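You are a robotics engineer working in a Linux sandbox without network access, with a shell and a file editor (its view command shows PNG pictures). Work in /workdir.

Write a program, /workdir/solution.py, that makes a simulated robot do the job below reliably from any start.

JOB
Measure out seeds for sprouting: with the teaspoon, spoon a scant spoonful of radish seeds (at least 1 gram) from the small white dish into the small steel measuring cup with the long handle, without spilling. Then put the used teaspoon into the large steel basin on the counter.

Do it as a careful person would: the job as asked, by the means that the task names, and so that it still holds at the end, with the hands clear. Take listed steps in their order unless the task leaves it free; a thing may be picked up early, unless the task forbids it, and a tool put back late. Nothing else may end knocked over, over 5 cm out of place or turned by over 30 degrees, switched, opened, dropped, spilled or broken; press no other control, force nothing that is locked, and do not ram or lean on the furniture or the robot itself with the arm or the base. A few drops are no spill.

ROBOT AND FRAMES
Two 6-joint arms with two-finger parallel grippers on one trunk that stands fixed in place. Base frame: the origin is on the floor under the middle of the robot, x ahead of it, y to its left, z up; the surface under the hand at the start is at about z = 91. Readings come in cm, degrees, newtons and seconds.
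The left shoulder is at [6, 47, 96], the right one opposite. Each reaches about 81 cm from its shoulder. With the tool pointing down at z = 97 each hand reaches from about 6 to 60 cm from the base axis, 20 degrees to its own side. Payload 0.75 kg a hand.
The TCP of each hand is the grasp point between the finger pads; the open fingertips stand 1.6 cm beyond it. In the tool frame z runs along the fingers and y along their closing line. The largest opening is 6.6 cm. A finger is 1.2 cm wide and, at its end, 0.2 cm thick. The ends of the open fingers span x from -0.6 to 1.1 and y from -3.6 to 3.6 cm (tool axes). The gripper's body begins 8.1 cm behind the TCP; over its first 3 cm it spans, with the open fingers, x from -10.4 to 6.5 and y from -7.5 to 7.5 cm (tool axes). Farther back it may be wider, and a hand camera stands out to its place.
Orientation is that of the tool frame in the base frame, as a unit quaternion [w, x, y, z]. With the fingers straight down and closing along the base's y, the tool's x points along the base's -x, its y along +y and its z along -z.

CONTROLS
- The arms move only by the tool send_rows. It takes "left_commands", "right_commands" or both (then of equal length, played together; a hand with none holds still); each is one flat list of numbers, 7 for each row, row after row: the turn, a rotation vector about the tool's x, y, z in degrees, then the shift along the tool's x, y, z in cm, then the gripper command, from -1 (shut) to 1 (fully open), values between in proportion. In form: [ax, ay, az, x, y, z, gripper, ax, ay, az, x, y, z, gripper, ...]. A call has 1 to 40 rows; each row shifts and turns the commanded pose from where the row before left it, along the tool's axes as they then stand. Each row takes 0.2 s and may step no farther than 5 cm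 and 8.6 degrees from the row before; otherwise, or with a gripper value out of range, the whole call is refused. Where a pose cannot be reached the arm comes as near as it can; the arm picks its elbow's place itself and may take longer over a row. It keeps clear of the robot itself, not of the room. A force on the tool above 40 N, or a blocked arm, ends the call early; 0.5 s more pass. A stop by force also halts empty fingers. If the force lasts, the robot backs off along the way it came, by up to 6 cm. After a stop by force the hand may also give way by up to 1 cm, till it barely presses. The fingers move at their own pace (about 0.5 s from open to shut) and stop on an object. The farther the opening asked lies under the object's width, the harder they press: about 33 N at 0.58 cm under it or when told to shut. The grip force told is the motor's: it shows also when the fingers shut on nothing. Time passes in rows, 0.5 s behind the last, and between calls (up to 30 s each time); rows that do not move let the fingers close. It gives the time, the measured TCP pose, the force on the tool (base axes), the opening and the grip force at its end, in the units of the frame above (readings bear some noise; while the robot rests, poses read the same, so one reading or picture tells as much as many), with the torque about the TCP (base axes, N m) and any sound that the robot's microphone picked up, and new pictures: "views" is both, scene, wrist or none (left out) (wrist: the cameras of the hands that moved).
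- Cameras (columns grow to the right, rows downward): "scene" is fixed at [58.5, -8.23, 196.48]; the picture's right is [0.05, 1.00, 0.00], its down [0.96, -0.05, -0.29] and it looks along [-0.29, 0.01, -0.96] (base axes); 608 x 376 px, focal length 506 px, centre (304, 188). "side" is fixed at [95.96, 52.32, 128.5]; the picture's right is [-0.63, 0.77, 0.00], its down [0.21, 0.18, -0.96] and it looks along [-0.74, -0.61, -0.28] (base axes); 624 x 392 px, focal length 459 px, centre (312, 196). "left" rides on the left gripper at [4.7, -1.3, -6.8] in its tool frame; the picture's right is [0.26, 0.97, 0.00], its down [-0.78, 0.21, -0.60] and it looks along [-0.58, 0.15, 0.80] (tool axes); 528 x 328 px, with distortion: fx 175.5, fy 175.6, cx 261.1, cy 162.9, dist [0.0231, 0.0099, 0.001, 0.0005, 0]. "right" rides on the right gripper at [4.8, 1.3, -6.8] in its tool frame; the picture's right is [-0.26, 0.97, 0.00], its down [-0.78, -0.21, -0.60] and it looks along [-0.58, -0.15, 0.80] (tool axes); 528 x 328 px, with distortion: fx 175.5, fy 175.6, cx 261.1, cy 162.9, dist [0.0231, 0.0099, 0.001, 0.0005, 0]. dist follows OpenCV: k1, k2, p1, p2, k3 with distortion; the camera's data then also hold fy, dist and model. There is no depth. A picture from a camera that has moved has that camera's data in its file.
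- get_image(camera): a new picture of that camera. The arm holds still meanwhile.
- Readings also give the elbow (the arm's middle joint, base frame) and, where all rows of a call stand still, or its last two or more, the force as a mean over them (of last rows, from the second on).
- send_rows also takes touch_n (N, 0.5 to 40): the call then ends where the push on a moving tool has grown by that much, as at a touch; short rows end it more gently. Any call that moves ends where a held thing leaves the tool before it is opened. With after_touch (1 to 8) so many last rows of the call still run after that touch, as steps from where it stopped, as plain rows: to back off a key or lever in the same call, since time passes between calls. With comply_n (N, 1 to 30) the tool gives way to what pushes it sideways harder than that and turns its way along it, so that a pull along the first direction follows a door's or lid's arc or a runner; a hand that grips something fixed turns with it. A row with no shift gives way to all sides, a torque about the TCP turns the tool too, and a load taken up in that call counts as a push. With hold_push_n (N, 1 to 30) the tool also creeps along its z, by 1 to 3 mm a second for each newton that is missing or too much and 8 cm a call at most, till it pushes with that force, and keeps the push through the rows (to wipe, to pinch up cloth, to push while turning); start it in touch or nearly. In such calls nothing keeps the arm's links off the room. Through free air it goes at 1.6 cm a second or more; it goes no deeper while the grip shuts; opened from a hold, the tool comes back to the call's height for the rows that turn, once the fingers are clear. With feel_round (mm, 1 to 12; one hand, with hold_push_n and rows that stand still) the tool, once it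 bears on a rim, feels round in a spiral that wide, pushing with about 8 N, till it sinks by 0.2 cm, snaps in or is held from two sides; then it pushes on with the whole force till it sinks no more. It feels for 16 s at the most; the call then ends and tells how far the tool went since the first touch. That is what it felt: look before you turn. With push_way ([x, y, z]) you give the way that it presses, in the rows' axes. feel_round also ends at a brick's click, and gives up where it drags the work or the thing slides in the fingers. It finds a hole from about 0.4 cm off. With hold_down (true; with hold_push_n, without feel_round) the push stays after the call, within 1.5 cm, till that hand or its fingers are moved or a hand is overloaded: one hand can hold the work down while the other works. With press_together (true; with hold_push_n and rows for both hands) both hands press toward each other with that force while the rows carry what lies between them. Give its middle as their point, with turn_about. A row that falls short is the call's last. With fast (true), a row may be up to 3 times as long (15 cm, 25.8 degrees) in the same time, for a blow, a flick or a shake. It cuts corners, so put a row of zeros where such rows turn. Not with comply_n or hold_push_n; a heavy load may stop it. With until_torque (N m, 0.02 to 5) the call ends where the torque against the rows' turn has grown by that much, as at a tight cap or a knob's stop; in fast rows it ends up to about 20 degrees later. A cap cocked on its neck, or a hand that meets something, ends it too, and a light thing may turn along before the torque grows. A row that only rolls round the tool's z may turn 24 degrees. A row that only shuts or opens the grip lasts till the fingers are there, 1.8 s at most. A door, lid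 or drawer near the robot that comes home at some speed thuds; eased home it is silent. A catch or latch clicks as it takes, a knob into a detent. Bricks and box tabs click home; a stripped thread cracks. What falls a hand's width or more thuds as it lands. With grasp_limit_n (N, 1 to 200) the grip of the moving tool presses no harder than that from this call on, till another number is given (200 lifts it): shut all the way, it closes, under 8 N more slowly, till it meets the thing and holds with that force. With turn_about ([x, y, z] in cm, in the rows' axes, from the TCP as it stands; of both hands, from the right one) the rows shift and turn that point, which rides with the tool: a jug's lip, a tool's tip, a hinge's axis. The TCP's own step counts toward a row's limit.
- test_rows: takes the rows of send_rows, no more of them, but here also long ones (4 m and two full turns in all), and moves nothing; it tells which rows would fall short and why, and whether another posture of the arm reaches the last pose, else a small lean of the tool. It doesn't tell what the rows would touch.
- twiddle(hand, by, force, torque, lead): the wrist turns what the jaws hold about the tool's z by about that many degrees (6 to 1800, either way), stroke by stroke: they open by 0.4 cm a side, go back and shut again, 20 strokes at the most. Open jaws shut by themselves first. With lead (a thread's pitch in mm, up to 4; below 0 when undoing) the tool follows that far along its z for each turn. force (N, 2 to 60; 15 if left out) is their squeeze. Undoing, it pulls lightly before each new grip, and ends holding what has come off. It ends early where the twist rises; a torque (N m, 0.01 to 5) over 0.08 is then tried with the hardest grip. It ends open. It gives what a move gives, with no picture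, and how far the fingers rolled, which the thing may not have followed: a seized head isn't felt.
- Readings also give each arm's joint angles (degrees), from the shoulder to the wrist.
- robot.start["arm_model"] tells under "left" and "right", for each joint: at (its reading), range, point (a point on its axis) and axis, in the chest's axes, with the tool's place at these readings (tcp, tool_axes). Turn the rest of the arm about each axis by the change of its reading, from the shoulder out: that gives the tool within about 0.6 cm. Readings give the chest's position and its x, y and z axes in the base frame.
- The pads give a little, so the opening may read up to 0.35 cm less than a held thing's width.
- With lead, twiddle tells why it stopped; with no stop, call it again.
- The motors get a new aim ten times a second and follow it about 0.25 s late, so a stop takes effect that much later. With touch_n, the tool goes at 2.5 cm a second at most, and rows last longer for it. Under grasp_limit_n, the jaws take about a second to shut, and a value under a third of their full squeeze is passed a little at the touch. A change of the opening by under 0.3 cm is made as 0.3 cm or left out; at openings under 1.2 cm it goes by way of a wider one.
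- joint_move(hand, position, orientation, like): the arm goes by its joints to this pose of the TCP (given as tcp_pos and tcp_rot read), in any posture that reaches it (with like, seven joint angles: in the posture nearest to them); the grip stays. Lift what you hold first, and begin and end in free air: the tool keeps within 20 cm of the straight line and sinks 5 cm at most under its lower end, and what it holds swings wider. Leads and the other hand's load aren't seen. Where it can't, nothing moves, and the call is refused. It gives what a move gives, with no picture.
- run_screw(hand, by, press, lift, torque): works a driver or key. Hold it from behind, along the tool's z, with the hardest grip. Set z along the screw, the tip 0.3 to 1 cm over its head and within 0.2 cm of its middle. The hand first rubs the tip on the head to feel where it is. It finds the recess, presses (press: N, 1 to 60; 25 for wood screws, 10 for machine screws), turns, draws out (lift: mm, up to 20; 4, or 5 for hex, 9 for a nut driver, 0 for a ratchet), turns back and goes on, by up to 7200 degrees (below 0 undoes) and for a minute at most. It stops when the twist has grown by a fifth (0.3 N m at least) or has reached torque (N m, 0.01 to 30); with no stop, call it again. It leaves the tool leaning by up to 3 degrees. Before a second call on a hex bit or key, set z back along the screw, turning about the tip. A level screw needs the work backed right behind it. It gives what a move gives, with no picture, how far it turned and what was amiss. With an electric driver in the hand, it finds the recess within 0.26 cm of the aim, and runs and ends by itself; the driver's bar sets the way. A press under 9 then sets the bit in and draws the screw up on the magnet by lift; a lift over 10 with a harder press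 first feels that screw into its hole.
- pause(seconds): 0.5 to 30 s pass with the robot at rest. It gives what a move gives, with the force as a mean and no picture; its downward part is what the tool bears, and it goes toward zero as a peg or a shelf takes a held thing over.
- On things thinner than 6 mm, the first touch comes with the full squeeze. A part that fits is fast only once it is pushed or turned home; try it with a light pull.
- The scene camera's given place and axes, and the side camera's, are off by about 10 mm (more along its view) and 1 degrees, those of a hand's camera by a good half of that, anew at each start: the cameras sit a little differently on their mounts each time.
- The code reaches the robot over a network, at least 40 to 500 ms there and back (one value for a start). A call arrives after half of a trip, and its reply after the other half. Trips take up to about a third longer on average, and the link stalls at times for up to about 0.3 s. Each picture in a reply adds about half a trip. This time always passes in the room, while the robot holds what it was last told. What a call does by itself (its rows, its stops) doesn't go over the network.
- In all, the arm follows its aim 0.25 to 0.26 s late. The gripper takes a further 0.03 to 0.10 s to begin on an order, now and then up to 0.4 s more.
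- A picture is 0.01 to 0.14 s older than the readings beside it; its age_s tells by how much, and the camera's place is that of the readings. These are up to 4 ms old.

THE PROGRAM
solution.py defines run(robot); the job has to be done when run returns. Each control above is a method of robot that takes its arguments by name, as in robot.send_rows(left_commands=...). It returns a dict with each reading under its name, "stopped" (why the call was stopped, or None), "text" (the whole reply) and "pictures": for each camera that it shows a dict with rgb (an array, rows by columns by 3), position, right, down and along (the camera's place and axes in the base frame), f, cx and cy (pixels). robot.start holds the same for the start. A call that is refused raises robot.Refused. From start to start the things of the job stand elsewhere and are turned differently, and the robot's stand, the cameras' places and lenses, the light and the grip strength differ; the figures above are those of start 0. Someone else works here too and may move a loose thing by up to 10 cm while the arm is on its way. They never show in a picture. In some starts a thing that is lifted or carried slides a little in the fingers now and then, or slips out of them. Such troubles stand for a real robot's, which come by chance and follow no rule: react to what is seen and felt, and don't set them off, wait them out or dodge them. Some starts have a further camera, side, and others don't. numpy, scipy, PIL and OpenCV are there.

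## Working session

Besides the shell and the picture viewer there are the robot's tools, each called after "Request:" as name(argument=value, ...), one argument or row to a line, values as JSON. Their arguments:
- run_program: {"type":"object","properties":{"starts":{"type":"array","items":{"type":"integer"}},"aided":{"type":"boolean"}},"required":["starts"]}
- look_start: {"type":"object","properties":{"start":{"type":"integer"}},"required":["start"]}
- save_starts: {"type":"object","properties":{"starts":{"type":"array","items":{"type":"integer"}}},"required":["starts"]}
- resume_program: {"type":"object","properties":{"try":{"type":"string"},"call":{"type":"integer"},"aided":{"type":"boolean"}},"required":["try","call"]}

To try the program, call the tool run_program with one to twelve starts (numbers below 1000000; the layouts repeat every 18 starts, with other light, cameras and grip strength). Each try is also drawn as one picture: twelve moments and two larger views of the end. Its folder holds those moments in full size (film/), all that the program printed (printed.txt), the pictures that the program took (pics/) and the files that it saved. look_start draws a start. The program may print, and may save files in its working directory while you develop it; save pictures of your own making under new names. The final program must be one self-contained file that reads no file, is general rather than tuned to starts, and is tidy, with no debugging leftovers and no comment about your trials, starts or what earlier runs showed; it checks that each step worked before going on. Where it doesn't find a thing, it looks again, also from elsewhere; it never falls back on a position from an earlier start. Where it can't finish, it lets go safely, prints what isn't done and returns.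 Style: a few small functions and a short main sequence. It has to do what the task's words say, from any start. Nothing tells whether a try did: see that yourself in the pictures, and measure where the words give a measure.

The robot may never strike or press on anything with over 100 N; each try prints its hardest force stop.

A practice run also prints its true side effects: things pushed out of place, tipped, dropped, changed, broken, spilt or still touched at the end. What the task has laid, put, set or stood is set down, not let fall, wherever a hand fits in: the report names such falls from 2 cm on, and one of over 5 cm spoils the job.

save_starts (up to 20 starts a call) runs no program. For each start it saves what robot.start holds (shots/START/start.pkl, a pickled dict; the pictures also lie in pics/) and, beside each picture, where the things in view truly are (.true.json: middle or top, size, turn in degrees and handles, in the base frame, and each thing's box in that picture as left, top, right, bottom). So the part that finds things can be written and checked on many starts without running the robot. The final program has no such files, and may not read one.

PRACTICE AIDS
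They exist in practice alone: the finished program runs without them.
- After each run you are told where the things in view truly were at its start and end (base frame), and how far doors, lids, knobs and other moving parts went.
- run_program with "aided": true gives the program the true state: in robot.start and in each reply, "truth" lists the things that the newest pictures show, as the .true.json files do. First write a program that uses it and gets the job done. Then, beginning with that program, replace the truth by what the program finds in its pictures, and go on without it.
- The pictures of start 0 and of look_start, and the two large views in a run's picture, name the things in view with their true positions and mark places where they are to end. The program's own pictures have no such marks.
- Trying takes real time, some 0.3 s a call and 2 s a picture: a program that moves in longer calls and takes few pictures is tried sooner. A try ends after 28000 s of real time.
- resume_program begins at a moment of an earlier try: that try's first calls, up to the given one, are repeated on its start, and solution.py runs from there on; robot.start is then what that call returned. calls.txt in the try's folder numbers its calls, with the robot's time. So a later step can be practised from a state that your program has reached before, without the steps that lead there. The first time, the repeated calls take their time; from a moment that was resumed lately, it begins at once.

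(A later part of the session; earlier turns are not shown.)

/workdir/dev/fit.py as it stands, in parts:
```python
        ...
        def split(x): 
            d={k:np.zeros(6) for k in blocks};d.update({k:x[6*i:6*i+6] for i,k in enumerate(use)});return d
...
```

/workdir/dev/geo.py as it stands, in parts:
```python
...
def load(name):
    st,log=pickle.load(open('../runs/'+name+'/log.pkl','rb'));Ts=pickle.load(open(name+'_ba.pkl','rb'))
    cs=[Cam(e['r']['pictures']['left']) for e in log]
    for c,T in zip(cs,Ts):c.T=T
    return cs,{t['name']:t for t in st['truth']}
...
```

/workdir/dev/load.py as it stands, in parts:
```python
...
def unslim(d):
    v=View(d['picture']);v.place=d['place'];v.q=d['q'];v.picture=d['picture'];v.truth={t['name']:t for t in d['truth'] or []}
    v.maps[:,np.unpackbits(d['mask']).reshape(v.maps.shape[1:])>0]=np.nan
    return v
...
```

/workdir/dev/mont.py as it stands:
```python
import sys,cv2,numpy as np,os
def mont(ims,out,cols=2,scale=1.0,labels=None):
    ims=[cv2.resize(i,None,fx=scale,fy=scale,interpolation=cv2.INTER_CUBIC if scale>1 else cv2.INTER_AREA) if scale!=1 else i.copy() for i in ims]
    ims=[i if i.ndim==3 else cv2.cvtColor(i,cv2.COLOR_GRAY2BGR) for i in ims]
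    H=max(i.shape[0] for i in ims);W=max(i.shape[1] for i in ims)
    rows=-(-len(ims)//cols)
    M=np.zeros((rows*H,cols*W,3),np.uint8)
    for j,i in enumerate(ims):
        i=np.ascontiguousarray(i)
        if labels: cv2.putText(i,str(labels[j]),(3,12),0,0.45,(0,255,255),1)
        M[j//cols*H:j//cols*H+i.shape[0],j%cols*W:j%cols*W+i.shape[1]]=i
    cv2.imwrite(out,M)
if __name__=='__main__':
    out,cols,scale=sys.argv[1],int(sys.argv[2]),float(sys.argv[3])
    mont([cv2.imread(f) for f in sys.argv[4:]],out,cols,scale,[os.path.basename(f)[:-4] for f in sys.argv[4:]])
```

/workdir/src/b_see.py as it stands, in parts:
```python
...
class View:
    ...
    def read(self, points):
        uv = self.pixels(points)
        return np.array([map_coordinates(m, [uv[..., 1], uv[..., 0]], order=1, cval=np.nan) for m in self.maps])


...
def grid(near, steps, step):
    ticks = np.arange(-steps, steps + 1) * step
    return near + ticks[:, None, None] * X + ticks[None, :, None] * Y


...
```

```bash
cd /workdir && cat dev/hooks.py dev/load.py dev/v_cup.py dev/v_w.py dev/n.sh dev/sub.py; ls runs | tail -60
```

```text
import pickle, traceback
np.set_printoptions(precision=2, suppress=True, linewidth=250)
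DEV = dict(n=0, robot=None, log=[], t=0, out=open('notes.txt', 'w', buffering=1), F=0, calls=open('moves.txt', 'w', buffering=1))
_View = View.__init__
def _vi(self, picture):
    _View(self, picture)
    self.picture, self.truth = picture, DEV.get('truth')
View.__init__ = _vi

def _draw(view, pts, name):
    im = cv2.resize(np.ascontiguousarray(view.picture['rgb'][..., ::-1]), None, fx=2, fy=2)
    for P, c in pts:
        for u in view.pixels(P): cv2.circle(im, tuple(np.rint(2 * u + .5).astype(int).tolist()), 1, c, -1)
    cv2.imwrite(f'v{DEV["n"]:03d}_{name}.jpg', im)

def _slim(v): return dict(picture=v.picture, place=v.place, q=getattr(v, 'q', None), mask=np.packbits(np.isnan(v.maps[0])), truth=v.truth)

def note(tag, *a, views=(), vessel=None, place=None, view=None, spoon=None, arm=None):
    if tag == 'ease' and a[1] >= 1: return
    DEV['n'] += 1
    a = [round(float(x), 2) if isinstance(x, (float, np.floating)) else x for x in a]
    e = dict(tag=tag, a=a, n=DEV['n'], views=[_slim(v) for v in views], place=None if place is None else place.copy(), spoon=spoon, view=view and _slim(view))
    for i, v in enumerate(views):
        rim = trace_rim(v, vessel, place)
        _draw(v, [(place + vessel.height * Z + circle(30) * vessel.radius, (0, 255, 0))] + ([(apply(v.place, rim[1]), (0, 0, 255))] if rim else []), f'{tag}{i}')
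    if view is not None:
        _draw(view, [(apply(spoon, spoon_outline(0)), (0, 255, 0))] if spoon is not None else [], tag)
    if arm is not None and DEV.get('more', True):
        v = arm.look()
        S = None if arm.hold is None else arm.pose() @ inv(arm.hold)
        _draw(v, [] if S is None else [(apply(S, spoon_outline(0)), (0, 255, 0))], tag)
        e.update(view=_slim(v), spoon=S, hold=arm.hold, pose=arm.pose())
        t = {t['name']: t for t in v.truth or []}.get('teaspoon')
        if t and S is not None: a += ['TRUE', t['centre'], t['yaw'], t.get('tilt'), 'EST', apply(S, [0, 0, .7]) + COUNTER, round(bearing(S[:, 0])), round(np.degrees(np.arccos(min(1, S[2, 2]))))]
    print(DEV['n'], DEV['t'], tag, *a, f'F{DEV["F"]:.0f}', file=DEV['out'])
    DEV['F'] = 0
    DEV['log'].append(e)

class _Spy:
    def __init__(self, robot): self.r = robot
    def __getattr__(self, k):
        f = getattr(self.r, k)
        if k not in ('send_rows', 'get_image', 'pause'): return f
        def g(**kw):
            r = f(**kw)
            DEV['t'], DEV['truth'] = r.get('time', DEV['t']), r.get('truth')
            for s in ('left', 'right'):
                if s + '_commands' in kw:
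                    DEV['F'] = max(DEV['F'], norm(r[s + '_contact_force']))
                    print(r['time'], s[0], len(kw[s + '_commands']) // 7, *r[s + '_joint angles'], '|', *r[s + '_contact_force'], '|', *r[s + '_ft_torque'], '|', r[s + '_grip_width'], r[s + '_gripper_force'], 'F', round(norm(r[s + '_contact_force'])), (r['stopped'] or '')[:70], file=DEV['calls'])
            if k == 'send_rows' and (r['stopped'] and 'was asked' not in r['stopped'] or 'sound' in r['text'] or 'short' in r['text']): print('TEXT', r['time'], [l for l in r['text'].split(chr(10)) if not l.startswith(('left', 'right', 'chest', 'time'))], file=DEV['out'])
            return r
        return g

_run = run
def run(robot):
    try: _run(_Spy(robot))
    except Exception: traceback.print_exc(file=DEV['out']); print(traceback.format_exc()[-400:])
    finally: pickle.dump(DEV['log'], open('log.pkl', 'wb'))
import pickle,json,time,sys,glob
from mont import mont
exec(''.join(open(f'/workdir/src/{n}.py').read() for n in ('a_geo','b_see','c_arm','d_job')))
np.set_printoptions(precision=2,suppress=True,linewidth=200)
NOTES=[]
def note(tag,*a,**k): NOTES.append((tag,*a))
def unslim(d):
    v=View(d['picture']);v.place=d['place'];v.q=d['q'];v.picture=d['picture'];v.truth={t['name']:t for t in d['truth'] or []}
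    v.maps[:,np.unpackbits(d['mask']).reshape(v.maps.shape[1:])>0]=np.nan
    return v
def truth(s):
    T={t['name']:t for t in json.load(open(f'/workdir/shots/{s}/pics/000_scene.true.json'))['things']}
    return {BASIN:shift(T['basin']['top'][:2]),DISH:shift(T['radish seed dish']['centre'][:2]),CUP:shift(T['measuring cup']['centre'][:2])@shift(-4.35*X),SPOON:shift(T['teaspoon']['centre'][:2])@turn(Z,T['teaspoon']['yaw'])}
from load import *
ims=[];lab=[]
for r in sys.argv[1:]:
  for f in sorted(glob.glob(f'../runs/{r}/log.pkl')):
    E=[e for e in pickle.load(open(f,'rb')) if e['tag']=='locate' and 'cup' in e['a'][0] and e['a'][1] is not None]
    for e in E[:2]+E[-2:]:
            v=unslim(e['views'][0]);uv=v.pixels(grid(e['place']+e['a'][1]+0.3*Z,100,0.04)).astype('f4')
            o=cv2.remap(v.picture['rgb'][...,::-1],uv[...,0],uv[...,1],cv2.INTER_CUBIC).astype('f4')
            m=np.percentile(o[50:150,50:150],70);ims.append(np.clip(o*130/m,0,255).astype('u1'));lab.append(f"{f.split('/')[2]} {m:.0f} {e['a'][2]}")
mont(ims,'../pics/m.png',8,1,lab)
from load import *
ims=[];lab=[]
for r in sys.argv[1:]:
  for f in sorted(glob.glob(f'../runs/{r}/log.pkl')):
    for e in pickle.load(open(f,'rb')):
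        if e['tag']=='weigh':
          for d in e['views']:
            v=unslim(d);uv=v.pixels(grid(e['place']+0.3*Z,164,0.025)).astype('f4')
            o=cv2.remap(v.picture['rgb'][...,::-1],uv[...,0],uv[...,1],cv2.INTER_CUBIC).astype('f4')
            m=np.percentile(o[80:250,80:250],70);ims.append(np.hstack([v.picture['rgb'][:,60:470,::-1],np.clip(o*130/m,0,255).astype('u1')[:328]]));lab.append(f"{f.split('/')[2]} {m:.0f}")
mont(ims,'../pics/m.png',2,1,lab)
#!/bin/bash
# brief notes
for r in "$@"; do echo "== $r"; grep -v -E ' (survey|front|locate|ease|touch) ' /workdir/runs/$r/notes.txt | sed -e 's/; the commanded pose.*//; s/(the readings.*//; s/  */ /g; s/\[ /[/g' | cut -c1-170; done
def sub(f,*pairs):
    f='/workdir/src/'+f+'.py' if '/' not in f else f
    s=open(f).read()
    for a,b in pairs:
        assert s.count(a)==1,(a,s.count(a))
        s=s.replace(a,b)
    open(f,'w').write(s)
002_start0
003_start0
004_start0
004_start12
004_start9
005_start0
006_start0
007_start0
008_start0
009_start6
012_start0
012_start1
012_start2
013_start1
014_start1
015_start1
016_start1
017_start1
018_start1
019_start1
020_start1
021_start1
022_start1
023_start1
024_start1
025_start1
026_start1
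027_start1
028_start1
029_start1
030_start1
031_start0
031_start14
031_start17
031_start2
031_start3
031_start4
031_start5
031_start7
032_start0
032_start2
033_start14
033_start2
033_start20
033_start21
033_start3
034_start2
034_start7
```

```bash
cd /workdir && cat dev/x_setup.py dev/x_scoop.py dev/x_s2.py dev/x_s3.py dev/t_plan.py
```

```text
def true_poses(robot, counter):
    T = {}
    for c in ('side', 'scene'): T.update({t['name']: t for t in robot.get_image(camera=c)['truth']})
    P = lambda n, k='centre': shift(T[n][k][:2]) @ turn(Z, T[n]['yaw'])
    for k, n in ((BASIN, 'steel basin'), (DISH, 'radish seed dish'), (CUP, 'measuring cup'), (SPOON, 'teaspoon')):
        if n in T: counter.poses[k] = P(n) @ shift(-4.35 * X * (k is CUP))

def shot(robot, tag, cam='scene'):
    DEV['n'] += 1
    cv2.imwrite(f's{DEV["n"]:03d}_{tag}_{cam}.png', robot.get_image(camera=cam)['pictures'][cam]['rgb'][..., ::-1])

def carry(arm, vessel, to, z=0, dyaw=0):
    c = arm.counter
    p = c.poses.pop(vessel)[:3, 3]
    opts = []
    for lean in (10, 20, 30):
        for yaw in sorted(range(-90, 91, 10), key=abs):
            for s in (1, -1):
                H = turn(Z, arm.heading(p) + yaw) @ shift([0, s * (vessel.radius - 0.2), vessel.height - 0.8]) @ turn(Y, 180 - lean)
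                A, B = shift(p) @ H, shift([*to, z]) @ turn(Z, dyaw) @ H
                opts.append([raised(A, 5), A, raised(A, 11 if arm.side == 'right' else 3), raised(B, 9 if arm.side == 'right' else 3), B])
    path = easiest(opts, arm.ease, 'carry')
    arm.grip = AJAR
    arm.travel(path[0]); arm.settle(path[0]); arm.follow(path[1:2]); arm.set_grip(SHUT)
    arm.follow([path[2], path[3], raised(path[4], 1)]); arm.follow([path[4]]); arm.set_grip(AJAR); arm.follow([raised(path[4], 5)])
    arm.rest(); true_poses(arm.robot, c)

def _run(robot):
    c = Counter(); L, R = Arm(robot, 'left', c), Arm(robot, 'right', c)
    true_poses(robot, c); c.front = 24
    L.calibrate(DISH); L.rest(); R.calibrate(BASIN); R.rest()
    take_spoon(R, CARRYING_HOLDS[:6], L)
    set_down(R, shift([33, -42]) @ turn(Z, 0)); R.rest()
    carry(L, CUP, (29, 6.5), dyaw=60); carry(R, CUP, (64, -36), 1.8, -60); R.grip = OPEN; R.look_at(np.array([58,-36,2.]), 22, spin=140); shot(robot, 'cup', 'right'); R.rest()
    carry(L, DISH, (29, 6.5)); carry(R, DISH, (50, -42))
    R.grip = OPEN; locate(R, DISH)
    take_spoon(R, SCOOPING_HOLDS[:1], R)
    shot(robot, 'ready')
    print(R.errors.round(3).tolist(), R.hold.round(4).tolist(), {k.name: v[:2, 3] for k, v in c.poses.items()})
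def setup(robot):
    c = Counter(); R = Arm(robot, 'right', c); R.calibrated = True
    R.errors = np.array([-0.011, 0.289, -0.146, -1.946, 2.976, 0.124, -0.224, 0.073, 0.032, 0.394, -0.498, -0.683, -0.213, -0.057, 0.112, 0.505, 0.432, 0.016])
    c.poses = {BASIN: shift([44, -13]), SPOON: shift([33.7, -42.1]), CUP: shift([64.25, -35.95, 1.8]), DISH: shift([50, -41.9])}
    return c, R
def _run(robot):
    c, R = setup(robot); R.calibrated = False; R.calibrate(DISH)
    take_spoon(R, SCOOPING_HOLDS[:1], R)
    print(R.errors.round(3).tolist(), R.hold.round(5).tolist())
def ready(robot):
    c, R = setup(robot); R.grip = SHUT
    R.errors = np.array([0.179, 0.375, -0.128, -2.113, 3.057, 1.225, 0.316, 0.257, 0.227, 0.366, -0.073, -1.222, -0.111, 0.212, 0.221, 0.77, 0.367, 0.236])
    R.hold = np.array([[-0.77282, 0.0, 0.63462, -4.52767], [0.0, 1.0, 0.0, 0.0], [-0.63462, 0.0, -0.77282, 2.08993], [0.0, 0.0, 0.0, 1.0]])
    return c, R
def P(c, vessel, yaw, stroke):
    return [shift(c.place(vessel)) @ turn(Z, yaw) @ shift([s[0], s[3] if len(s) > 3 else 0, s[1]]) @ turn(Y, s[2]) @ turn(X, s[4] if len(s) > 4 else 0) @ shift(-TIP) for s in stroke]
def tip(R, tag):
    T = {t['name']: t for t in R.robot.get_image(camera='right')['truth']}; t = T['teaspoon']; S = R.pose() @ inv(R.hold)
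    print(tag, 'true tip z', round(t['foot_top_z'][0] - 91 + .65 * np.cos(np.radians(t['tilt'])), 2), 'tilt', t['tilt'], 'est tip', apply(S, TIP) - R.counter.place(DISH), round(np.degrees(np.arccos(min(1, S[2, 2]))), 1), T.get('radish seed dish', {}).get('centre'), file=DEV['out'])
def scoop(R, yaw, stroke, look=True, cm=0.4):
    c = R.counter
    path = P(c, DISH, yaw, stroke) @ R.hold
    R.travel(path[0]); R.settle(path[0])
    if look:
        for p, s in zip(path[1:], stroke[1:]):
            R.follow([p], cm=cm, degrees=5 * cm)
            if s[1] < 2: tip(R, 's')
    else: R.follow(path[1:], cm=cm, degrees=5 * cm)
    tip(R, 'end')
    shot(R.robot, 'load', 'right')
    pour = best_path(R, CUP, [[(0.5, 7.8, -4), (0.5, 6.2, 8), (0, 4.5, 32), (0, 3.6, 48), (0, 7, 30)]], (0, 15, -15)) @ R.hold
    R.follow([raised(path[-1], 2), pour[0]], cm=0.7, degrees=3); R.follow(pour[1:], cm=0.5, degrees=3)
    R.follow([raised(R.pose(), 3)])
def weigh(R, lay=True):
    c = R.counter
    if lay:
        R.follow([raised(R.pose(), 3)]); set_down(R, shift([33, -42])); R.grip = OPEN
    p = c.place(CUP)
    vs = [R.look_at(p + 5.2 * Z, d, spin=s) for d, s in ((12.5, 140), (12.5, -140))]
    note('weigh', views=vs, vessel=CUP, place=p)
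S = [(-1, 6.5, 39), (-1, 0.6, 53), (0, 0.5, 45), (1, 0.3, 39), (2, 0.1, 34.5), (3.1, -0.1, 31), (3.2, 1.2, 23), (3.3, 3, 11), (3.2, 4.5, 0), (3.0, 6, -4), (2.5, 7.8, -4)]
def _run(robot):
    c, R = ready(robot)
    scoop(R, 7, np.array(S) + [-0.3, 0.45, 0], look=False); weigh(R)
    for yaw in (7, 45):
        pick_up(R, SCOOPING_HOLDS[0])
        scoop(R, yaw, np.array(S), look=False); weigh(R)
import load
from load import *
ST=pickle.load(open('../shots/0/start.pkl','rb'))
class Rb:
    start=ST
    def get_image(camera): return ST
def desc(h): return f"({apply(h,1.6*Z)[0]:.1f},{np.degrees(np.arcsin(h[0,2]*h[1,1])):.0f}{'f' if h[1,1]<0 else ''})"
def pick_up(arm,holds):
    S=arm.counter.poses[SPOON];hold=easiest(holds, lambda hold: ease_of_grasp(arm, S, [hold]), 'grasp the teaspoon')
    arm.hold=hold; arm.q=arm.joints(raised(S@hold,HOVER)); out.append(f'{arm.side[0]}pick{desc(hold)} {NOTES[-1][2]:.2f}')
def set_down(arm,S):
    e=NOTES[-1][2]; arm.travel(raised(S@arm.hold,HOVER)); arm.hold=None; arm.counter.poses[SPOON]=S; out.append(f'lay{S[:2,3].round()},{bearing(S[:,0]):.0f} {e if isinstance(e,(int,float)) else 1:.2f}')
def play(s,path,**k):
    if s.hold is not None:
        t=max(np.degrees(np.arccos(min(1,(s.pose(q)@inv(s.hold))[2,2]))) for q in path);cl=min(s.clearance(s.pose(q),s.hold) for q in path)
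        if t>9 or cl<0.8: out.append(f'[tilt{t:.0f} cl{cl:.1f}]')
    s.q=path[-1]
_co=come_over
def come_over(arm,vessel,*a,**k):
    p=_co(arm,vessel,*a,**k);out.append(f'{vessel.name[-4:]}{len(p)},{bearing(p[0][:,0]):.0f},r{np.degrees(np.arcsin(p[len(p)//2][2,1])):.0f} {NOTES[-2][2]:.2f}');return p
load.pick_up,load.set_down,load.come_over=pick_up,set_down,come_over; Arm.rest=lambda s:None;Arm.play=play;Arm.follow=lambda s,p,*a,**k:setattr(s,'q',s.joints(p[-1]));Counter.has_moved=lambda s,v:False
rng=np.random.default_rng(0);N=int(sys.argv[1]);bad=0
for n in range(N):
    s=n%18
    c=Counter(Rb);c.poses=truth(s);edge=c.place(CUP)[0]-24;out=[]
    if N>18:
        while 1:
            c.poses=truth(s);k=[SPOON,SPOON,DISH,CUP][rng.integers(4)];a=rng.uniform(0,7);d=rng.uniform(4,10)*np.array([np.cos(a),np.sin(a)])
            c.poses[k]=shift(d)@c.poses[k]@turn(Z,rng.uniform(-25,25))
            if c.place(SPOON)[0]>edge+3 and c.clearance(apply(c.poses[SPOON],SPOON_POINTS))>1 and norm(c.place(SPOON)-c.place(BASIN))>13 and norm(c.place(DISH)-c.place(CUP))>10 and norm(c.place(DISH)-c.place(BASIN))>19:break
        out.append(f'{k.name} {c.place(k)[:2].round()} {bearing(c.poses[k][:,0]):.0f} cl{c.clearance(apply(c.poses[SPOON],SPOON_POINTS)):.1f}')
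    c.front=edge+1.5;L,R=Arm(Rb,'left',c),Arm(Rb,'right',c);t0=time.time();ok=1
    try:
        taker,holds=basin_hand(L,R)
        take_spoon(L,best_holds(L,SCOOPING_HOLDS,DISH,SCOOPS[1:2]),L)
        spoon_seeds(L);lay_out(L,taker,holds);take_spoon(taker,holds,L);set_down(taker,come_over(taker,BASIN,SET_DOWNS)[-1])
    except Trouble as t: out.append(str(t).upper());ok=0;bad+=1
    if N==18 or not ok: print(s,' | '.join(out if N==18 else out[:2]+out[-1:]).replace(' 1.00','').replace(',r0',''),f'{time.time()-t0:.0f}s')
print(bad,'of',N)
```

```bash
cd /workdir/dev && python3 v_cup.py '031*' '033*' && python3 -c "
from PIL import Image; print(Image.open('/workdir/pics/m.png').size)"
```

```text
(1608, 804)
```

View /workdir/pics/m.png

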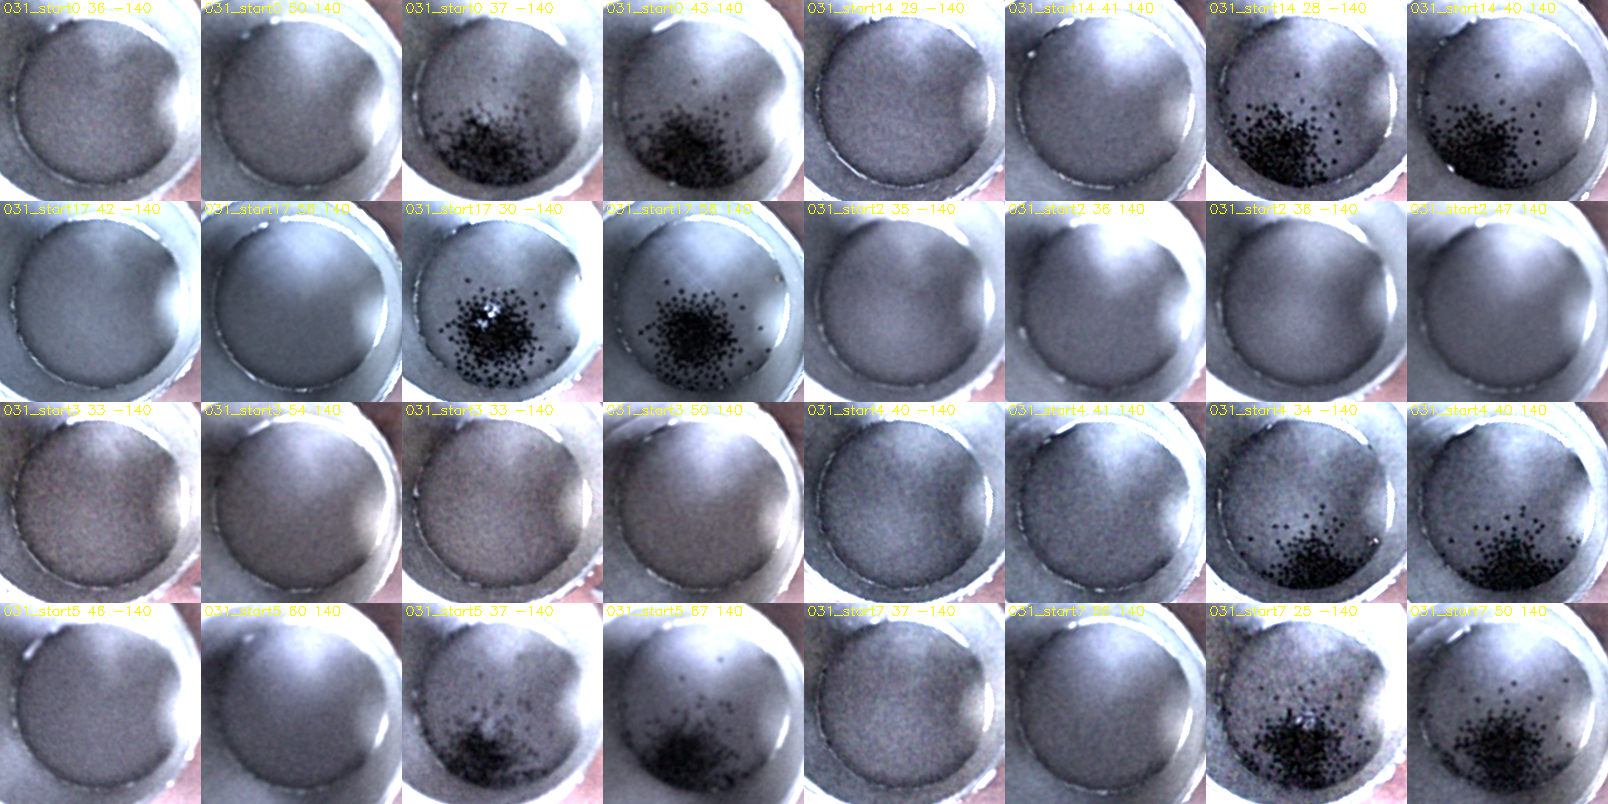

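```bash
cd /workdir/dev && cat > t_seed.py <<'E'
from load import *
def area(v,place,k):
    pts=grid(place+0.3*Z,32,0.1);pts=pts[norm(pts-place,axis=-1)<3.2]
    L=v.read(pts)[1];I=np.exp(L/1.5)-40
    ref=np.nanpercentile(I,60)
    return [round(float((I<t*ref).sum()*0.01),1) for t in (0.5,0.6,0.7,0.75)],round(float(ref)),round(float(np.nanpercentile(I,2))),int(np.isnan(L).sum())
for r in sys.argv[1:]:
  for f in sorted(glob.glob(f'../runs/{r}/log.pkl')):
    print(f.split('/')[2])
    for e in pickle.load(open(f,'rb')):
        if e['tag']=='weigh':
            print('   ',*[area(unslim(d),e['place'],0) for d in e['views']])
        if e['tag']=='locate' and 'cup' in e['a'][0] and e['a'][1] is not None:
            print('   ',e['a'][2],area(unslim(e['views'][0]),e['place']+e['a'][1],0))
E
python3 t_seed.py '02[2-9]*' '030*' '031*'; python3 v_w.py '024*' '023*' '029*' '027*'
```

```text
022_start1
    ([1.6, 4.1, 6.6, 8.1], 45, 19, 0) ([4.2, 5.5, 8.6, 10.3], 75, 24, 0)
023_start1
    ([2.5, 4.9, 9.2, 11.1], 46, 15, 0) ([4.4, 7.0, 9.8, 11.2], 61, 22, 0)
024_start1
    ([1.2, 2.4, 5.3, 7.2], 41, 17, 0) ([3.4, 6.8, 10.2, 11.5], 64, 25, 0)
025_start1
026_start1
027_start1
    ([6.9, 10.2, 12.4, 13.5], 63, 9, 0) ([7.6, 9.8, 13.1, 14.2], 81, 17, 0)
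028_start1
    ([6.8, 10.4, 13.0, 13.9], 57, 11, 0) ([7.0, 9.0, 11.1, 12.3], 76, 14, 0)
029_start1
    ([4.4, 8.9, 11.6, 12.8], 56, 19, 0) ([4.6, 6.3, 9.0, 10.7], 74, 25, 0)
030_start1
    ([4.8, 9.1, 12.1, 13.3], 55, 17, 0) ([4.9, 6.5, 9.7, 11.4], 75, 23, 0)
    ([7.1, 9.5, 12.3, 13.8], 48, 8, 0) ([7.8, 9.8, 11.8, 13.0], 73, 12, 0)
    ([8.4, 10.3, 12.9, 13.9], 55, 7, 0) ([8.7, 10.5, 12.0, 13.2], 75, 10, 0)
031_start0
    -140 ([0.0, 0.1, 1.2, 1.9], 36, 24, 0)
    140 ([0.1, 0.5, 2.4, 3.7], 48, 29, 0)
    -140 ([5.4, 6.6, 8.7, 10.0], 35, 6, 0)
    140 ([6.3, 7.8, 10.0, 11.5], 42, 5, 0)
031_start14
    -140 ([0.0, 0.1, 0.9, 1.7], 29, 20, 0)
    140 ([0.0, 0.4, 1.9, 3.2], 39, 25, 0)
    -140 ([5.3, 6.2, 7.8, 8.8], 26, 3, 0)
    140 ([6.4, 7.9, 10.6, 12.0], 36, 4, 0)
031_start17
    -140 ([0.0, 0.1, 0.8, 1.7], 43, 29, 0)
    140 ([0.1, 1.1, 5.3, 10.3], 55, 32, 0)
    -140 ([0.0, 0.2, 1.3, 2.8], 36, 23, 0)
    140 ([0.1, 0.8, 3.7, 8.2], 49, 29, 0)
    -140 ([5.3, 6.6, 8.2, 9.2], 30, 3, 0)
    140 ([8.4, 10.3, 14.3, 15.2], 55, 4, 0)
031_start2
    -140 ([0.0, 0.3, 1.6, 3.1], 34, 22, 0)
    140 ([0.2, 0.6, 1.9, 3.2], 35, 21, 0)
    -140 ([0.3, 1.7, 5.5, 7.5], 29, 15, 0)
    140 ([0.0, 0.5, 1.3, 2.7], 37, 24, 0)
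    -140 ([0.1, 0.8, 3.3, 5.3], 30, 18, 0)
    140 ([0.3, 1.0, 3.6, 5.7], 50, 28, 0)
    -140 ([0.1, 1.0, 4.2, 6.3], 34, 20, 0)
    140 ([0.2, 0.8, 3.2, 5.6], 44, 25, 0)
031_start3
    -140 ([0.0, 0.3, 1.4, 2.5], 32, 20, 0)
    140 ([0.1, 1.4, 5.3, 8.6], 51, 29, 0)
    -140 ([0.1, 0.9, 3.4, 5.9], 32, 19, 0)
    140 ([0.1, 1.1, 4.8, 8.3], 50, 29, 0)
    -140 ([0.0, 0.3, 1.5, 2.9], 32, 21, 0)
    140 ([0.1, 1.0, 3.9, 6.6], 46, 27, 0)
031_start4
    -140 ([0.1, 0.7, 3.2, 5.3], 39, 23, 0)
    140 ([0.2, 0.7, 2.9, 4.4], 40, 24, 0)
    -140 ([0.9, 2.5, 5.9, 8.0], 32, 14, 0)
    140 ([0.0, 0.5, 1.9, 3.2], 37, 23, 0)
    -140 ([3.7, 5.2, 7.9, 9.6], 33, 4, 0)
    140 ([4.2, 5.5, 7.9, 9.5], 37, 4, 0)
031_start5
    -140 ([0.0, 0.0, 1.0, 1.9], 45, 30, 0)
    140 ([0.1, 1.7, 8.2, 11.9], 57, 32, 0)
    -140 ([3.8, 4.8, 6.2, 7.2], 36, 6, 0)
    140 ([6.4, 8.4, 12.0, 13.6], 64, 7, 0)
031_start7
    -140 ([0.0, 0.1, 1.5, 2.7], 37, 24, 0)
    140 ([0.0, 0.8, 3.5, 6.6], 52, 31, 0)
    -140 ([6.1, 7.3, 8.5, 9.3], 24, 2, 0)
    140 ([7.0, 8.9, 11.2, 13.2], 48, 5, 0)
```

View /workdir/pics/m.png

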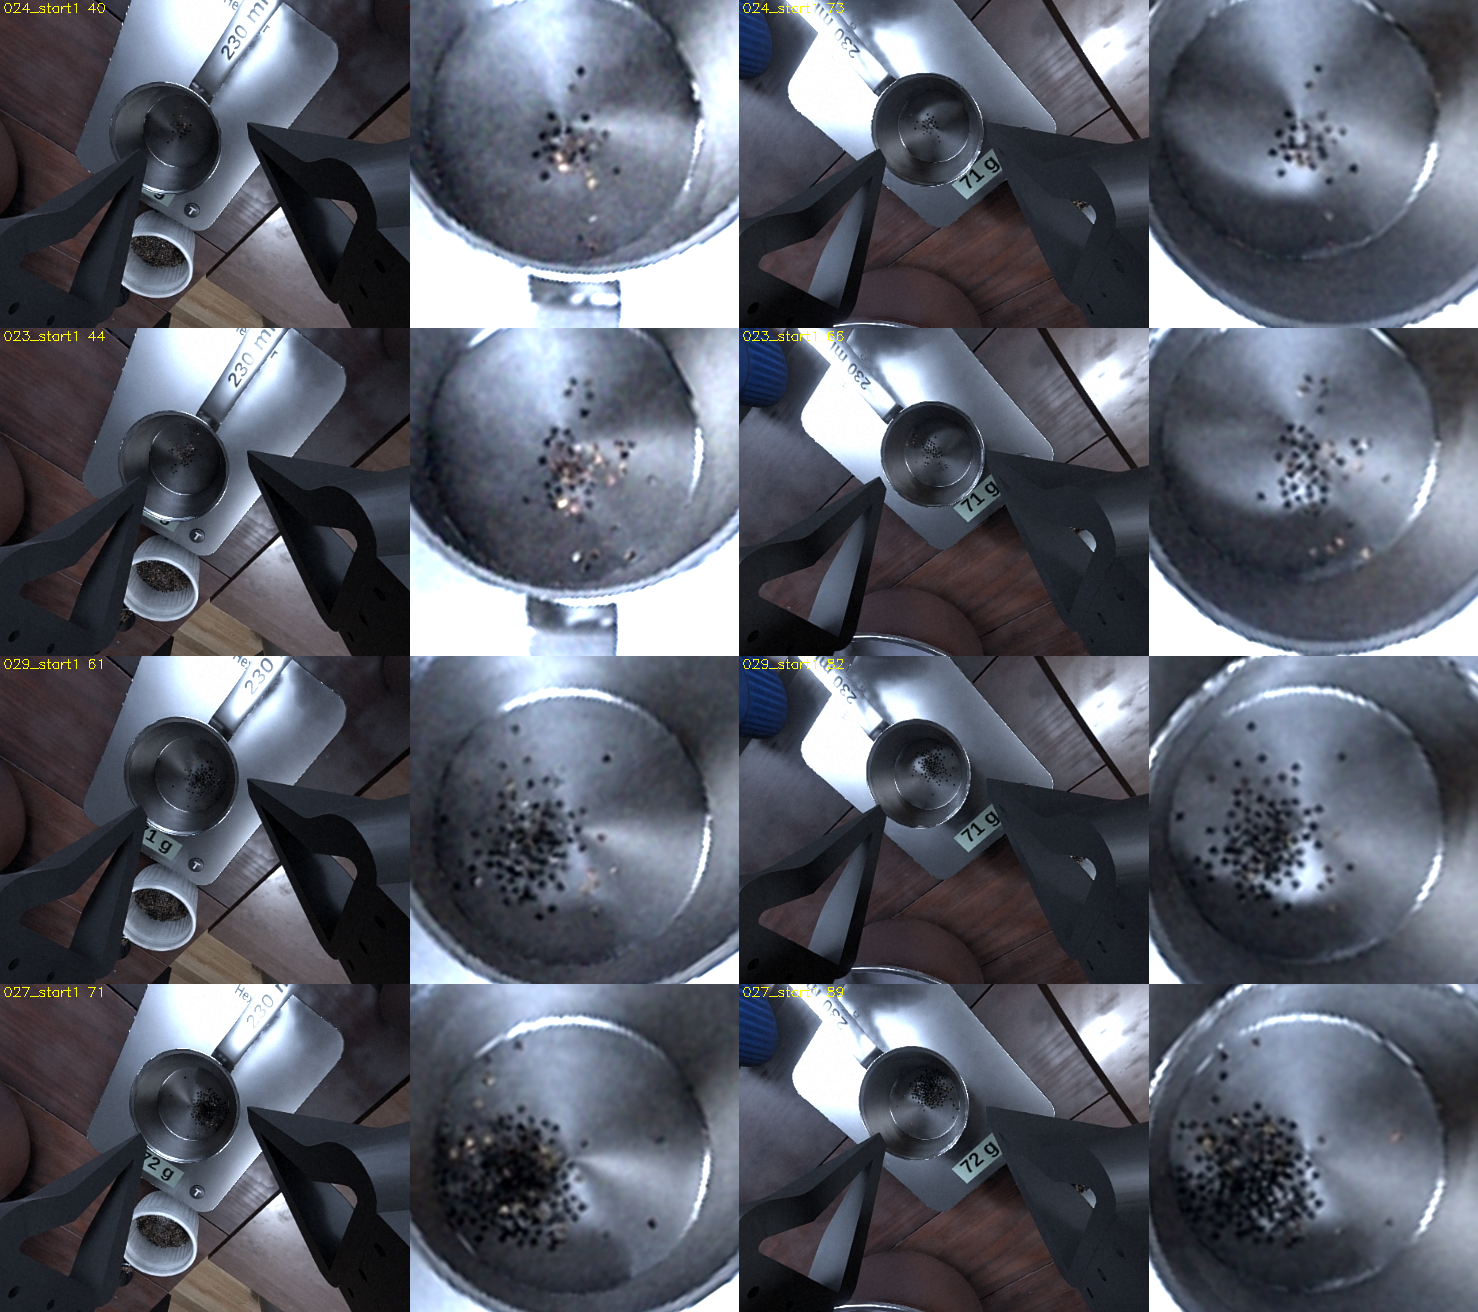

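```bash
cd /workdir/dev && cat > t_seed.py <<'E'
from load import *
def area(v,place,k):
    pts=grid(place+0.3*Z,31,0.1)
    L=v.read(pts)[1];I=cv2.GaussianBlur(np.exp(L/1.5)-40,(0,0),1.5)[norm(pts-place,axis=-1)<3.1]
    ref=np.nanpercentile(I,50)
    return [round(float((I<t*ref).sum()*0.01),1) for t in (0.35,0.4,0.45,0.5,0.55)],round(float(ref))
for r in sys.argv[1:]:
  for f in sorted(glob.glob(f'../runs/{r}/log.pkl')):
    o=[]
    for e in pickle.load(open(f,'rb')):
        if e['tag']=='weigh':
            o+=[area(unslim(d),e['place'],0) for d in e['views']]
        if e['tag']=='locate' and 'cup' in e['a'][0] and e['a'][1] is not None:
            o+=[area(unslim(e['views'][0]),e['place']+e['a'][1],0)]
    print(f.split('/')[2],*[x for x in o if x[0][-1]>0.1])
E
python3 t_seed.py '02[2-9]*' '030*' '031*'
```

```text
022_start1 ([0.0, 0.0, 0.1, 0.2, 0.7], 41) ([0.0, 1.3, 2.2, 2.9, 3.5], 69)
023_start1 ([0.4, 0.7, 1.1, 1.6, 2.1], 43) ([0.0, 0.2, 1.2, 2.4, 4.0], 56)
024_start1 ([0.0, 0.0, 0.3, 0.5, 0.8], 38) ([0.0, 0.0, 0.5, 1.7, 3.2], 59)
025_start1
026_start1
027_start1 ([2.9, 3.5, 4.2, 5.0, 6.0], 56) ([1.8, 2.5, 4.2, 5.4, 6.2], 69)
028_start1 ([1.7, 3.0, 3.8, 4.8, 5.6], 49) ([1.6, 3.2, 4.3, 5.2, 6.1], 67)
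029_start1 ([0.0, 0.1, 0.5, 1.5, 3.6], 50) ([0.0, 0.9, 1.7, 2.7, 3.3], 67)
030_start1 ([0.2, 0.5, 1.0, 1.9, 3.3], 48) ([0.2, 1.5, 2.5, 3.1, 3.8], 67) ([2.4, 3.4, 4.5, 5.5, 6.4], 41) ([2.6, 3.8, 5.1, 6.2, 7.0], 63) ([4.3, 5.1, 5.8, 6.4, 7.0], 47) ([3.9, 4.8, 5.8, 6.9, 8.0], 65)
031_start0 ([3.1, 3.8, 4.2, 4.6, 5.0], 32) ([4.2, 4.6, 5.0, 5.4, 5.7], 38)
031_start14 ([3.0, 3.3, 3.7, 4.2, 4.7], 24) ([3.4, 4.0, 4.5, 5.0, 5.5], 32)
031_start17 ([3.1, 3.6, 4.1, 4.5, 5.0], 28) ([4.3, 4.8, 5.5, 6.5, 6.9], 44)
031_start2
031_start3
031_start4 ([0.0, 0.0, 0.1, 0.3, 0.6], 30) ([2.1, 2.4, 2.6, 2.9, 3.1], 30) ([2.2, 2.6, 2.8, 3.1, 3.4], 34)
031_start5 ([2.3, 2.6, 2.9, 3.2, 3.5], 34) ([3.2, 3.6, 4.2, 4.7, 5.2], 53)
031_start7 ([3.8, 4.2, 4.6, 5.1, 5.5], 23) ([3.9, 4.5, 5.0, 5.6, 6.1], 40)
```

```bash
cd /workdir && for r in runs/03[1-4]*; do echo "== $r"; grep -E 'grasped|lifted|TEXT|TROUBLE| above | poured | down ' $r/notes.txt | sed -e 's/TRUE.*//; s/; the commanded pose.*//; s/(the readings.*//; s/  */ /g; s/\[[-0-9. ]*\]//g' | cut -c1-120 | cut -d' ' -f2- | tr '\n' '|' | cut -c1-1900; echo; done
```

```text
== runs/031_start0
95.6 grasped left 0.7   |97.3 lifted 0.7 |105.0 above seed dish 0.7 12 |126.4 above measuring cup 0.7 6 |135.5 poured 0.7 |147.5 down 0.7  |248.7 grasped right 0.57   |250.3 lifted 0.57 |257.4 above basin 0.57 2 |265.0 down 0.57  |

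== runs/031_start14
100.6 grasped left 0.83   |102.8 lifted 0.83 |106.2 above seed dish 0.83 11 |127.8 above measuring cup 0.79 6 |138.8 poured 0.79 |154.3 down 0.76  |250.3 ['stops so far: 1, the hardest at 40 N', 'stopped in row 1 (right hand): the force on the tool passed its lim|250.3 TROUBLE the right arm was stopped: stopped in row 1 (right hand): the force on the tool passed its limit at 40 |253.4 ['stops so far: 2, the hardest at 40 N', 'stopped in row 5 (right hand): the force on the tool passed its lim|253.4 TROUBLE the right arm was stopped: stopped in row 5 (right hand): the force on the tool passed its limit at 40 |256.7 ['stops so far: 3, the hardest at 40 N', 'stopped in row 5 (right hand): the force on the tool passed its lim|256.7 TROUBLE the right arm was stopped: stopped in row 5 (right hand): the force on the tool passed its limit at 40 |259.8 ['stops so far: 4, the hardest at 40 N', 'stopped in row 5 (right hand): the force on the tool passed its lim|259.8 TROUBLE the right arm was stopped: stopped in row 5 (right hand): the force on the tool passed its limit at 40 |263.0 ['stops so far: 5, the hardest at 40 N', 'stopped in row 5 (right hand): the force on the tool passed its lim|263.0 TROUBLE the right arm was stopped: stopped in row 5 (right hand): the force on the tool passed its limit at 40 |266.2 ['stops so far: 6, the hardest at 40 N', 'stopped in row 5 (right hand): the force on the tool passed its lim|266.2 TROUBLE the right arm was stopped: stopped in row 5 (right hand): the force on the tool passed its limit at 40 |270.2 ['stops so far: 7, the hardest at 40 N', 'stopped in row 9 (right hand): the force on the tool passed its lim|

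== runs/031_start17
89.7 grasped left 0.68   |91.9 ['stopped in row 4 (left hand): the held thing left the tool|91.9 TROUBLE the teaspoon is not in the left hand 0.0 6.61 F1|139.5 grasped left 0.65   |141.2 lifted 0.77 |151.6 down 0.65  |171.4 grasped left 0.74   |173.2 lifted 0.74 |175.6 above seed dish 0.74 11 |195.6 above measuring cup 0.7 6 |205.9 poured 0.7 |217.6 down 0.7  |261.3 TROUBLE the teaspoon is not where it was 3.01 6.61 F0|270.4 TROUBLE no way to grasp the teaspoon 3.01 6.61 F0|277.4 TROUBLE no way to grasp the teaspoon 3.01 6.61 F0|284.3 TROUBLE no way to grasp the teaspoon 3.01 6.61 F0|311.5 grasped left 0.59   |313.2 lifted 0.56 |321.4 down 0.54  |338.8 grasped left 0.58   |340.6 lifted 0.58 |342.7 ['stopped in row 4 (left hand): the held thing left the tool|342.7 TROUBLE the teaspoon is not in the left hand 0.0 6.61 F12|372.9 grasped left 0.59   |374.7 TROUBLE the teaspoon is not in the left hand 0.0 6.61 F8|375.7 ['stopped in row 1 (left hand): the held thing left the tool|

== runs/031_start2
91.5 grasped left 0.0   |93.0 TROUBLE the teaspoon is not in the left hand 0.0 6.6 F11|142.9 grasped left 0.81   |144.4 lifted 0.81 |147.6 ['stopped in row 10 (left hand): the held thing left the tool|147.6 TROUBLE the teaspoon is not in the left hand 0.0 6.6 F2|198.3 grasped left 0.81   |199.7 lifted 0.81 |203.6 above seed dish 0.81 12 |224.1 above measuring cup 0.81 6 |224.1 TROUBLE no way to reach into the measuring cup 0.81 6.6 F0|237.2 down 0.81  |334.1 grasped left 0.7   |335.6 lifted 0.7 |339.5 ['stopped in row 5 (left hand): the held thing left the tool|339.5 TROUBLE the teaspoon is not in the left hand 0.0 6.6 F2|372.0 grasped left 0.7   |373.4 lifted 0.7 |384.1 down 0.62  |402.4 ['stops so far: 1, the hardest at 40 N', 'stopped in row 3 (right hand):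 the force on the tool passed its lim|402.4 TROUBLE the right arm was stopped: stopped in row 3 (right hand): the force on the tool passed its limit at 40 |405.3 ['stops so far: 2, the hardest at 40 N', 'stopped in row 6 (right hand): the force on the tool passed its lim|405.3 TROUBLE the right arm was stopped: stopped in row 6 (right hand): the force on the tool passed its limit at 40 |408.1 ['stops so far: 3, the hardest at 40 N', 'stopped in row 6 (right hand): the force on the tool passed its lim|408.1 TROUBLE the right arm was stopped: stopped in row 6 (right hand): the force on the tool passed its limit at 40 |410.7 ['stops so far: 4, the hardest at 40 N', 'stopped in row 5 (right hand): the force on the tool passed its lim|410.7 TROUBLE the right arm was stopped: stopped in row 5 (right hand): the force on the tool passed its limit at 40 |413.6 ['stops so far: 5, the hardest at 40 N', 'stopped in row 6 (right hand): the force on the tool passed its lim|413.6 TROUBLE the right arm was stopped: stopped in row 6 (right hand): the force on the tool passed its limit at 40 |

== runs/031_start3
103.5 grasped left 0.8   |105.7 lifted 0.76 |109.3 ['stopped in row 9 (left hand): the held thing left the tool|109.3 TROUBLE the teaspoon is not in the left hand 0.0 6.6 F8|166.5 grasped left 0.8   |168.7 lifted 0.8 |173.1 above seed dish 0.72 11 |194.3 above measuring cup 0.7 6 |194.3 TROUBLE no way to reach into the measuring cup 0.7 6.6 F0|209.7 down 0.68  |323.7 grasped left 0.68   |325.8 lifted 0.68 |338.8 down 0.64  |361.4 ['stops so far: 1, the hardest at 40 N', 'stopped in row 6 (right hand): the force on the tool passed its lim|361.4 TROUBLE the right arm was stopped: stopped in row 6 (right hand): the force on the tool passed its limit at 40 |391.4 ['stops so far: 2, the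 hardest at 40 N', 'stopped in row 5 (right hand): the force on the tool passed its lim|391.4 TROUBLE the right arm was stopped: stopped in row 5 (right hand): the force on the tool passed its limit at 40 |423.5 ['stops so far: 3, the hardest at 40 N', 'stopped in row 6 (right hand): the force on the tool passed its lim|423.5 TROUBLE the right arm was stopped: stopped in row 6 (right hand): the force on the tool passed its limit at 40 |453.8 ['stops so far: 4, the hardest at 40 N', 'stopped in row 5 (right hand): the force on the tool passed its lim|453.8 TROUBLE the right arm was stopped: stopped in row 5 (right hand): the force on the tool passed its limit at 40 |483.6 ['stops so far: 5, the hardest at 40 N', 'stopped in row 5 (right hand): the force on the tool passed its lim|483.6 TROUBLE the right arm was stopped: stopped in row 5 (right hand): the force on the tool passed its limit at 40|513.6 ['stops so far: 6, the hardest at 40 N', 'stopped in row 5 (right hand): the force on the tool passed its lim|513.6 TROUBLE the right arm was stopped: stopped in row 5 (right hand): the force on the tool passed its limit at 40|

== runs/031_start4
91.2 TROUBLE the teaspoon is not where it was 3.0 6.61 F0|145.8 grasped left 0.8   |147.7 lifted 0.8 |152.6 above seed dish 0.8 11 |173.4 above measuring cup 0.8 6 |183.9 poured 0.8 |197.8 down 0.8  |298.4 grasped right 0.61   |300.3 lifted 0.61 |307.2 above basin 0.61 2 |316.4 down 0.61  |

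== runs/031_start5
83.4 grasped left 0.62   |84.8 lifted 0.62 |97.5 down 0.62  |116.1 grasped left 0.8   |117.6 lifted 0.8 |122.0 above seed dish 0.8 12 |143.0 above measuring cup 0.8 6 |152.4 poured 0.8 |164.7 down 0.8  |252.7 ['stops so far: 1, the hardest at 40 N', 'stopped in row 1 (right hand): the force on the tool passed its lim|252.7 TROUBLE the right arm was stopped: stopped in row 1 (right hand): the force on the tool passed its limit at 40 |284.8 grasped right 0.52   |286.3 lifted 0.52 |292.6 above basin 0.52 2 |298.8 down 0.52  |

== runs/031_start7
94.8 grasped left 0.81   |96.6 lifted 0.81 |101.2 above seed dish 0.81 12 |122.7 above measuring cup 0.75 6 |132.7 poured 0.75 |145.4 down 0.74  |240.1 grasped left 0.72   |241.9 lifted 0.72 |252.8 down 0.72  |275.6 grasped right 0.62   |277.9 ['stopped in row 4 (right hand): the held thing left the tool|277.9 TROUBLE the teaspoon is not in the right hand 3.02 0.0 F30|300.2 TROUBLE the teaspoon is not where it was 3.02 6.6 F0|333.6 grasped left 0.65   |335.4 lifted 0.65 |339.2 TROUBLE the teaspoon is not in the left hand 0.0 6.6 F18|340.2 ['stopped in row 1 (left hand): the held thing left the tool|340.2 TROUBLE the left arm was stopped: stopped in row 1 (left hand): the held thing left the tool|373.1 grasped left 0.66   |375.5 ['stopped in row 4 (left hand): the held thing left the tool|375.5 TROUBLE the teaspoon is not in the left hand 0.0 6.6 F8|406.6 grasped left 0.66   |408.4 lifted 0.66 |419.2 down 0.66  |442.9 grasped right 0.0   |444.8 TROUBLE the teaspoon is not in the right hand 2.96 0.0 F33|

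== runs/032_start0

== runs/032_start2

== runs/033_start14
51.4 ['stops so far: 1, the hardest at 40 N', 'stopped in row 2 (right hand): the force on the tool passed its limi|

== runs/033_start2
44.2 ['stops so far: 1, the hardest at 40 N', 'stopped in row 2 (right hand): the force on the tool passed its limi|

== runs/033_start20
46.2 ['stops so far: 1, the hardest at 40 N', 'stopped in row 2 (right hand): the force on the tool passed its limi|47.4 ['stops so far: 2, the hardest at 40 N', 'stopped in row 3 (right hand): the force on the tool passed its limi|

== runs/033_start21

== runs/033_start3

== runs/034_start2
90.2 grasped left 0.81   F1|91.6 lifted 0.81 F9|123.3 down 0.73  F0|144.1 grasped left 0.65   F2|145.5 lifted 0.65 F11|177.7 down 0.6  F0|197.3 grasped left 0.42   F14|198.7 lifted 0.42 F9|229.6 down 0.31  F0|249.4 grasped left 0.81   F3|250.8 lifted 0.81 F10|282.1 down 0.73  F0|302.7 grasped left 0.65   F3|304.1 lifted 0.62 F11|335.3 down 0.52  F0|355.7 grasped left 0.44   F3|357.1 lifted 0.44 F9|361.3 ['stopped in row 10 (left hand): the held thing left the tool|391.0 grasped left 0.81   F3|392.4 lifted 0.81 F10|425.6 down 0.81  F0|447.1 grasped left 0.65   F2|448.5 lifted 0.65 F11|450.6 ['stopped in row 1 (left hand): the held thing left the tool|479.3 grasped left 0.29   F2|480.7 lifted 0.29 F9|512.3 down 0.31  F0|532.7 grasped left 0.81   F3|534.0 lifted 0.81 F11|566.1 down 0.78  F0|586.8 grasped left 0.65   F3|588.3 lifted 0.65 F10|589.7 ['stopped in row 1 (left hand): the held thing left the tool|618.3 grasped left 0.42   F3|619.7 lifted 0.29 F9|651.2 down 0.31  F0|

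== runs/034_start7
66.7 grasped left 0.45   F5|68.1 lifted 0.45 F9|102.4 down 0.31  F0|123.9 grasped left 0.81   F3|125.4 lifted 0.81 F11|159.8 down 0.74  F0|180.4 grasped left 0.66   F2|182.5 ['stopped in row 4 (left hand): the held thing left the tool|213.7 grasped left 0.43   F3|215.2 lifted 0.43 F9|249.0 down 0.3  F0|270.4 grasped left 0.81   F2|272.1 lifted 0.81 F9|306.5 down 0.81  F0|328.4 grasped left 0.65   F4|329.9 lifted 0.65 F11|364.2 down 0.61  F0|385.8 grasped left 0.29   F3|387.3 lifted 0.29 F10|420.6 down 0.29  F0|441.8 grasped left 0.83   F2|443.3 lifted 0.83 F11|477.1 down 0.81  F0|498.1 grasped left 0.66   F2|499.7 lifted 0.65 F11|534.1 down 0.61  F0|555.6 grasped left 0.43   F3|557.1 lifted 0.43 F10|590.5 down 0.43  F0|611.2 grasped left 0.81   F2|612.7 lifted 0.81 F10|646.3 down 0.75  F0|667.8 grasped left 0.65   F2|669.3 lifted 0.65 F11|703.8 down 0.62  F0|724.4 grasped left 0.44   F3|725.9 lifted 0.42 F10|759.3 down 0.29  F0|
```

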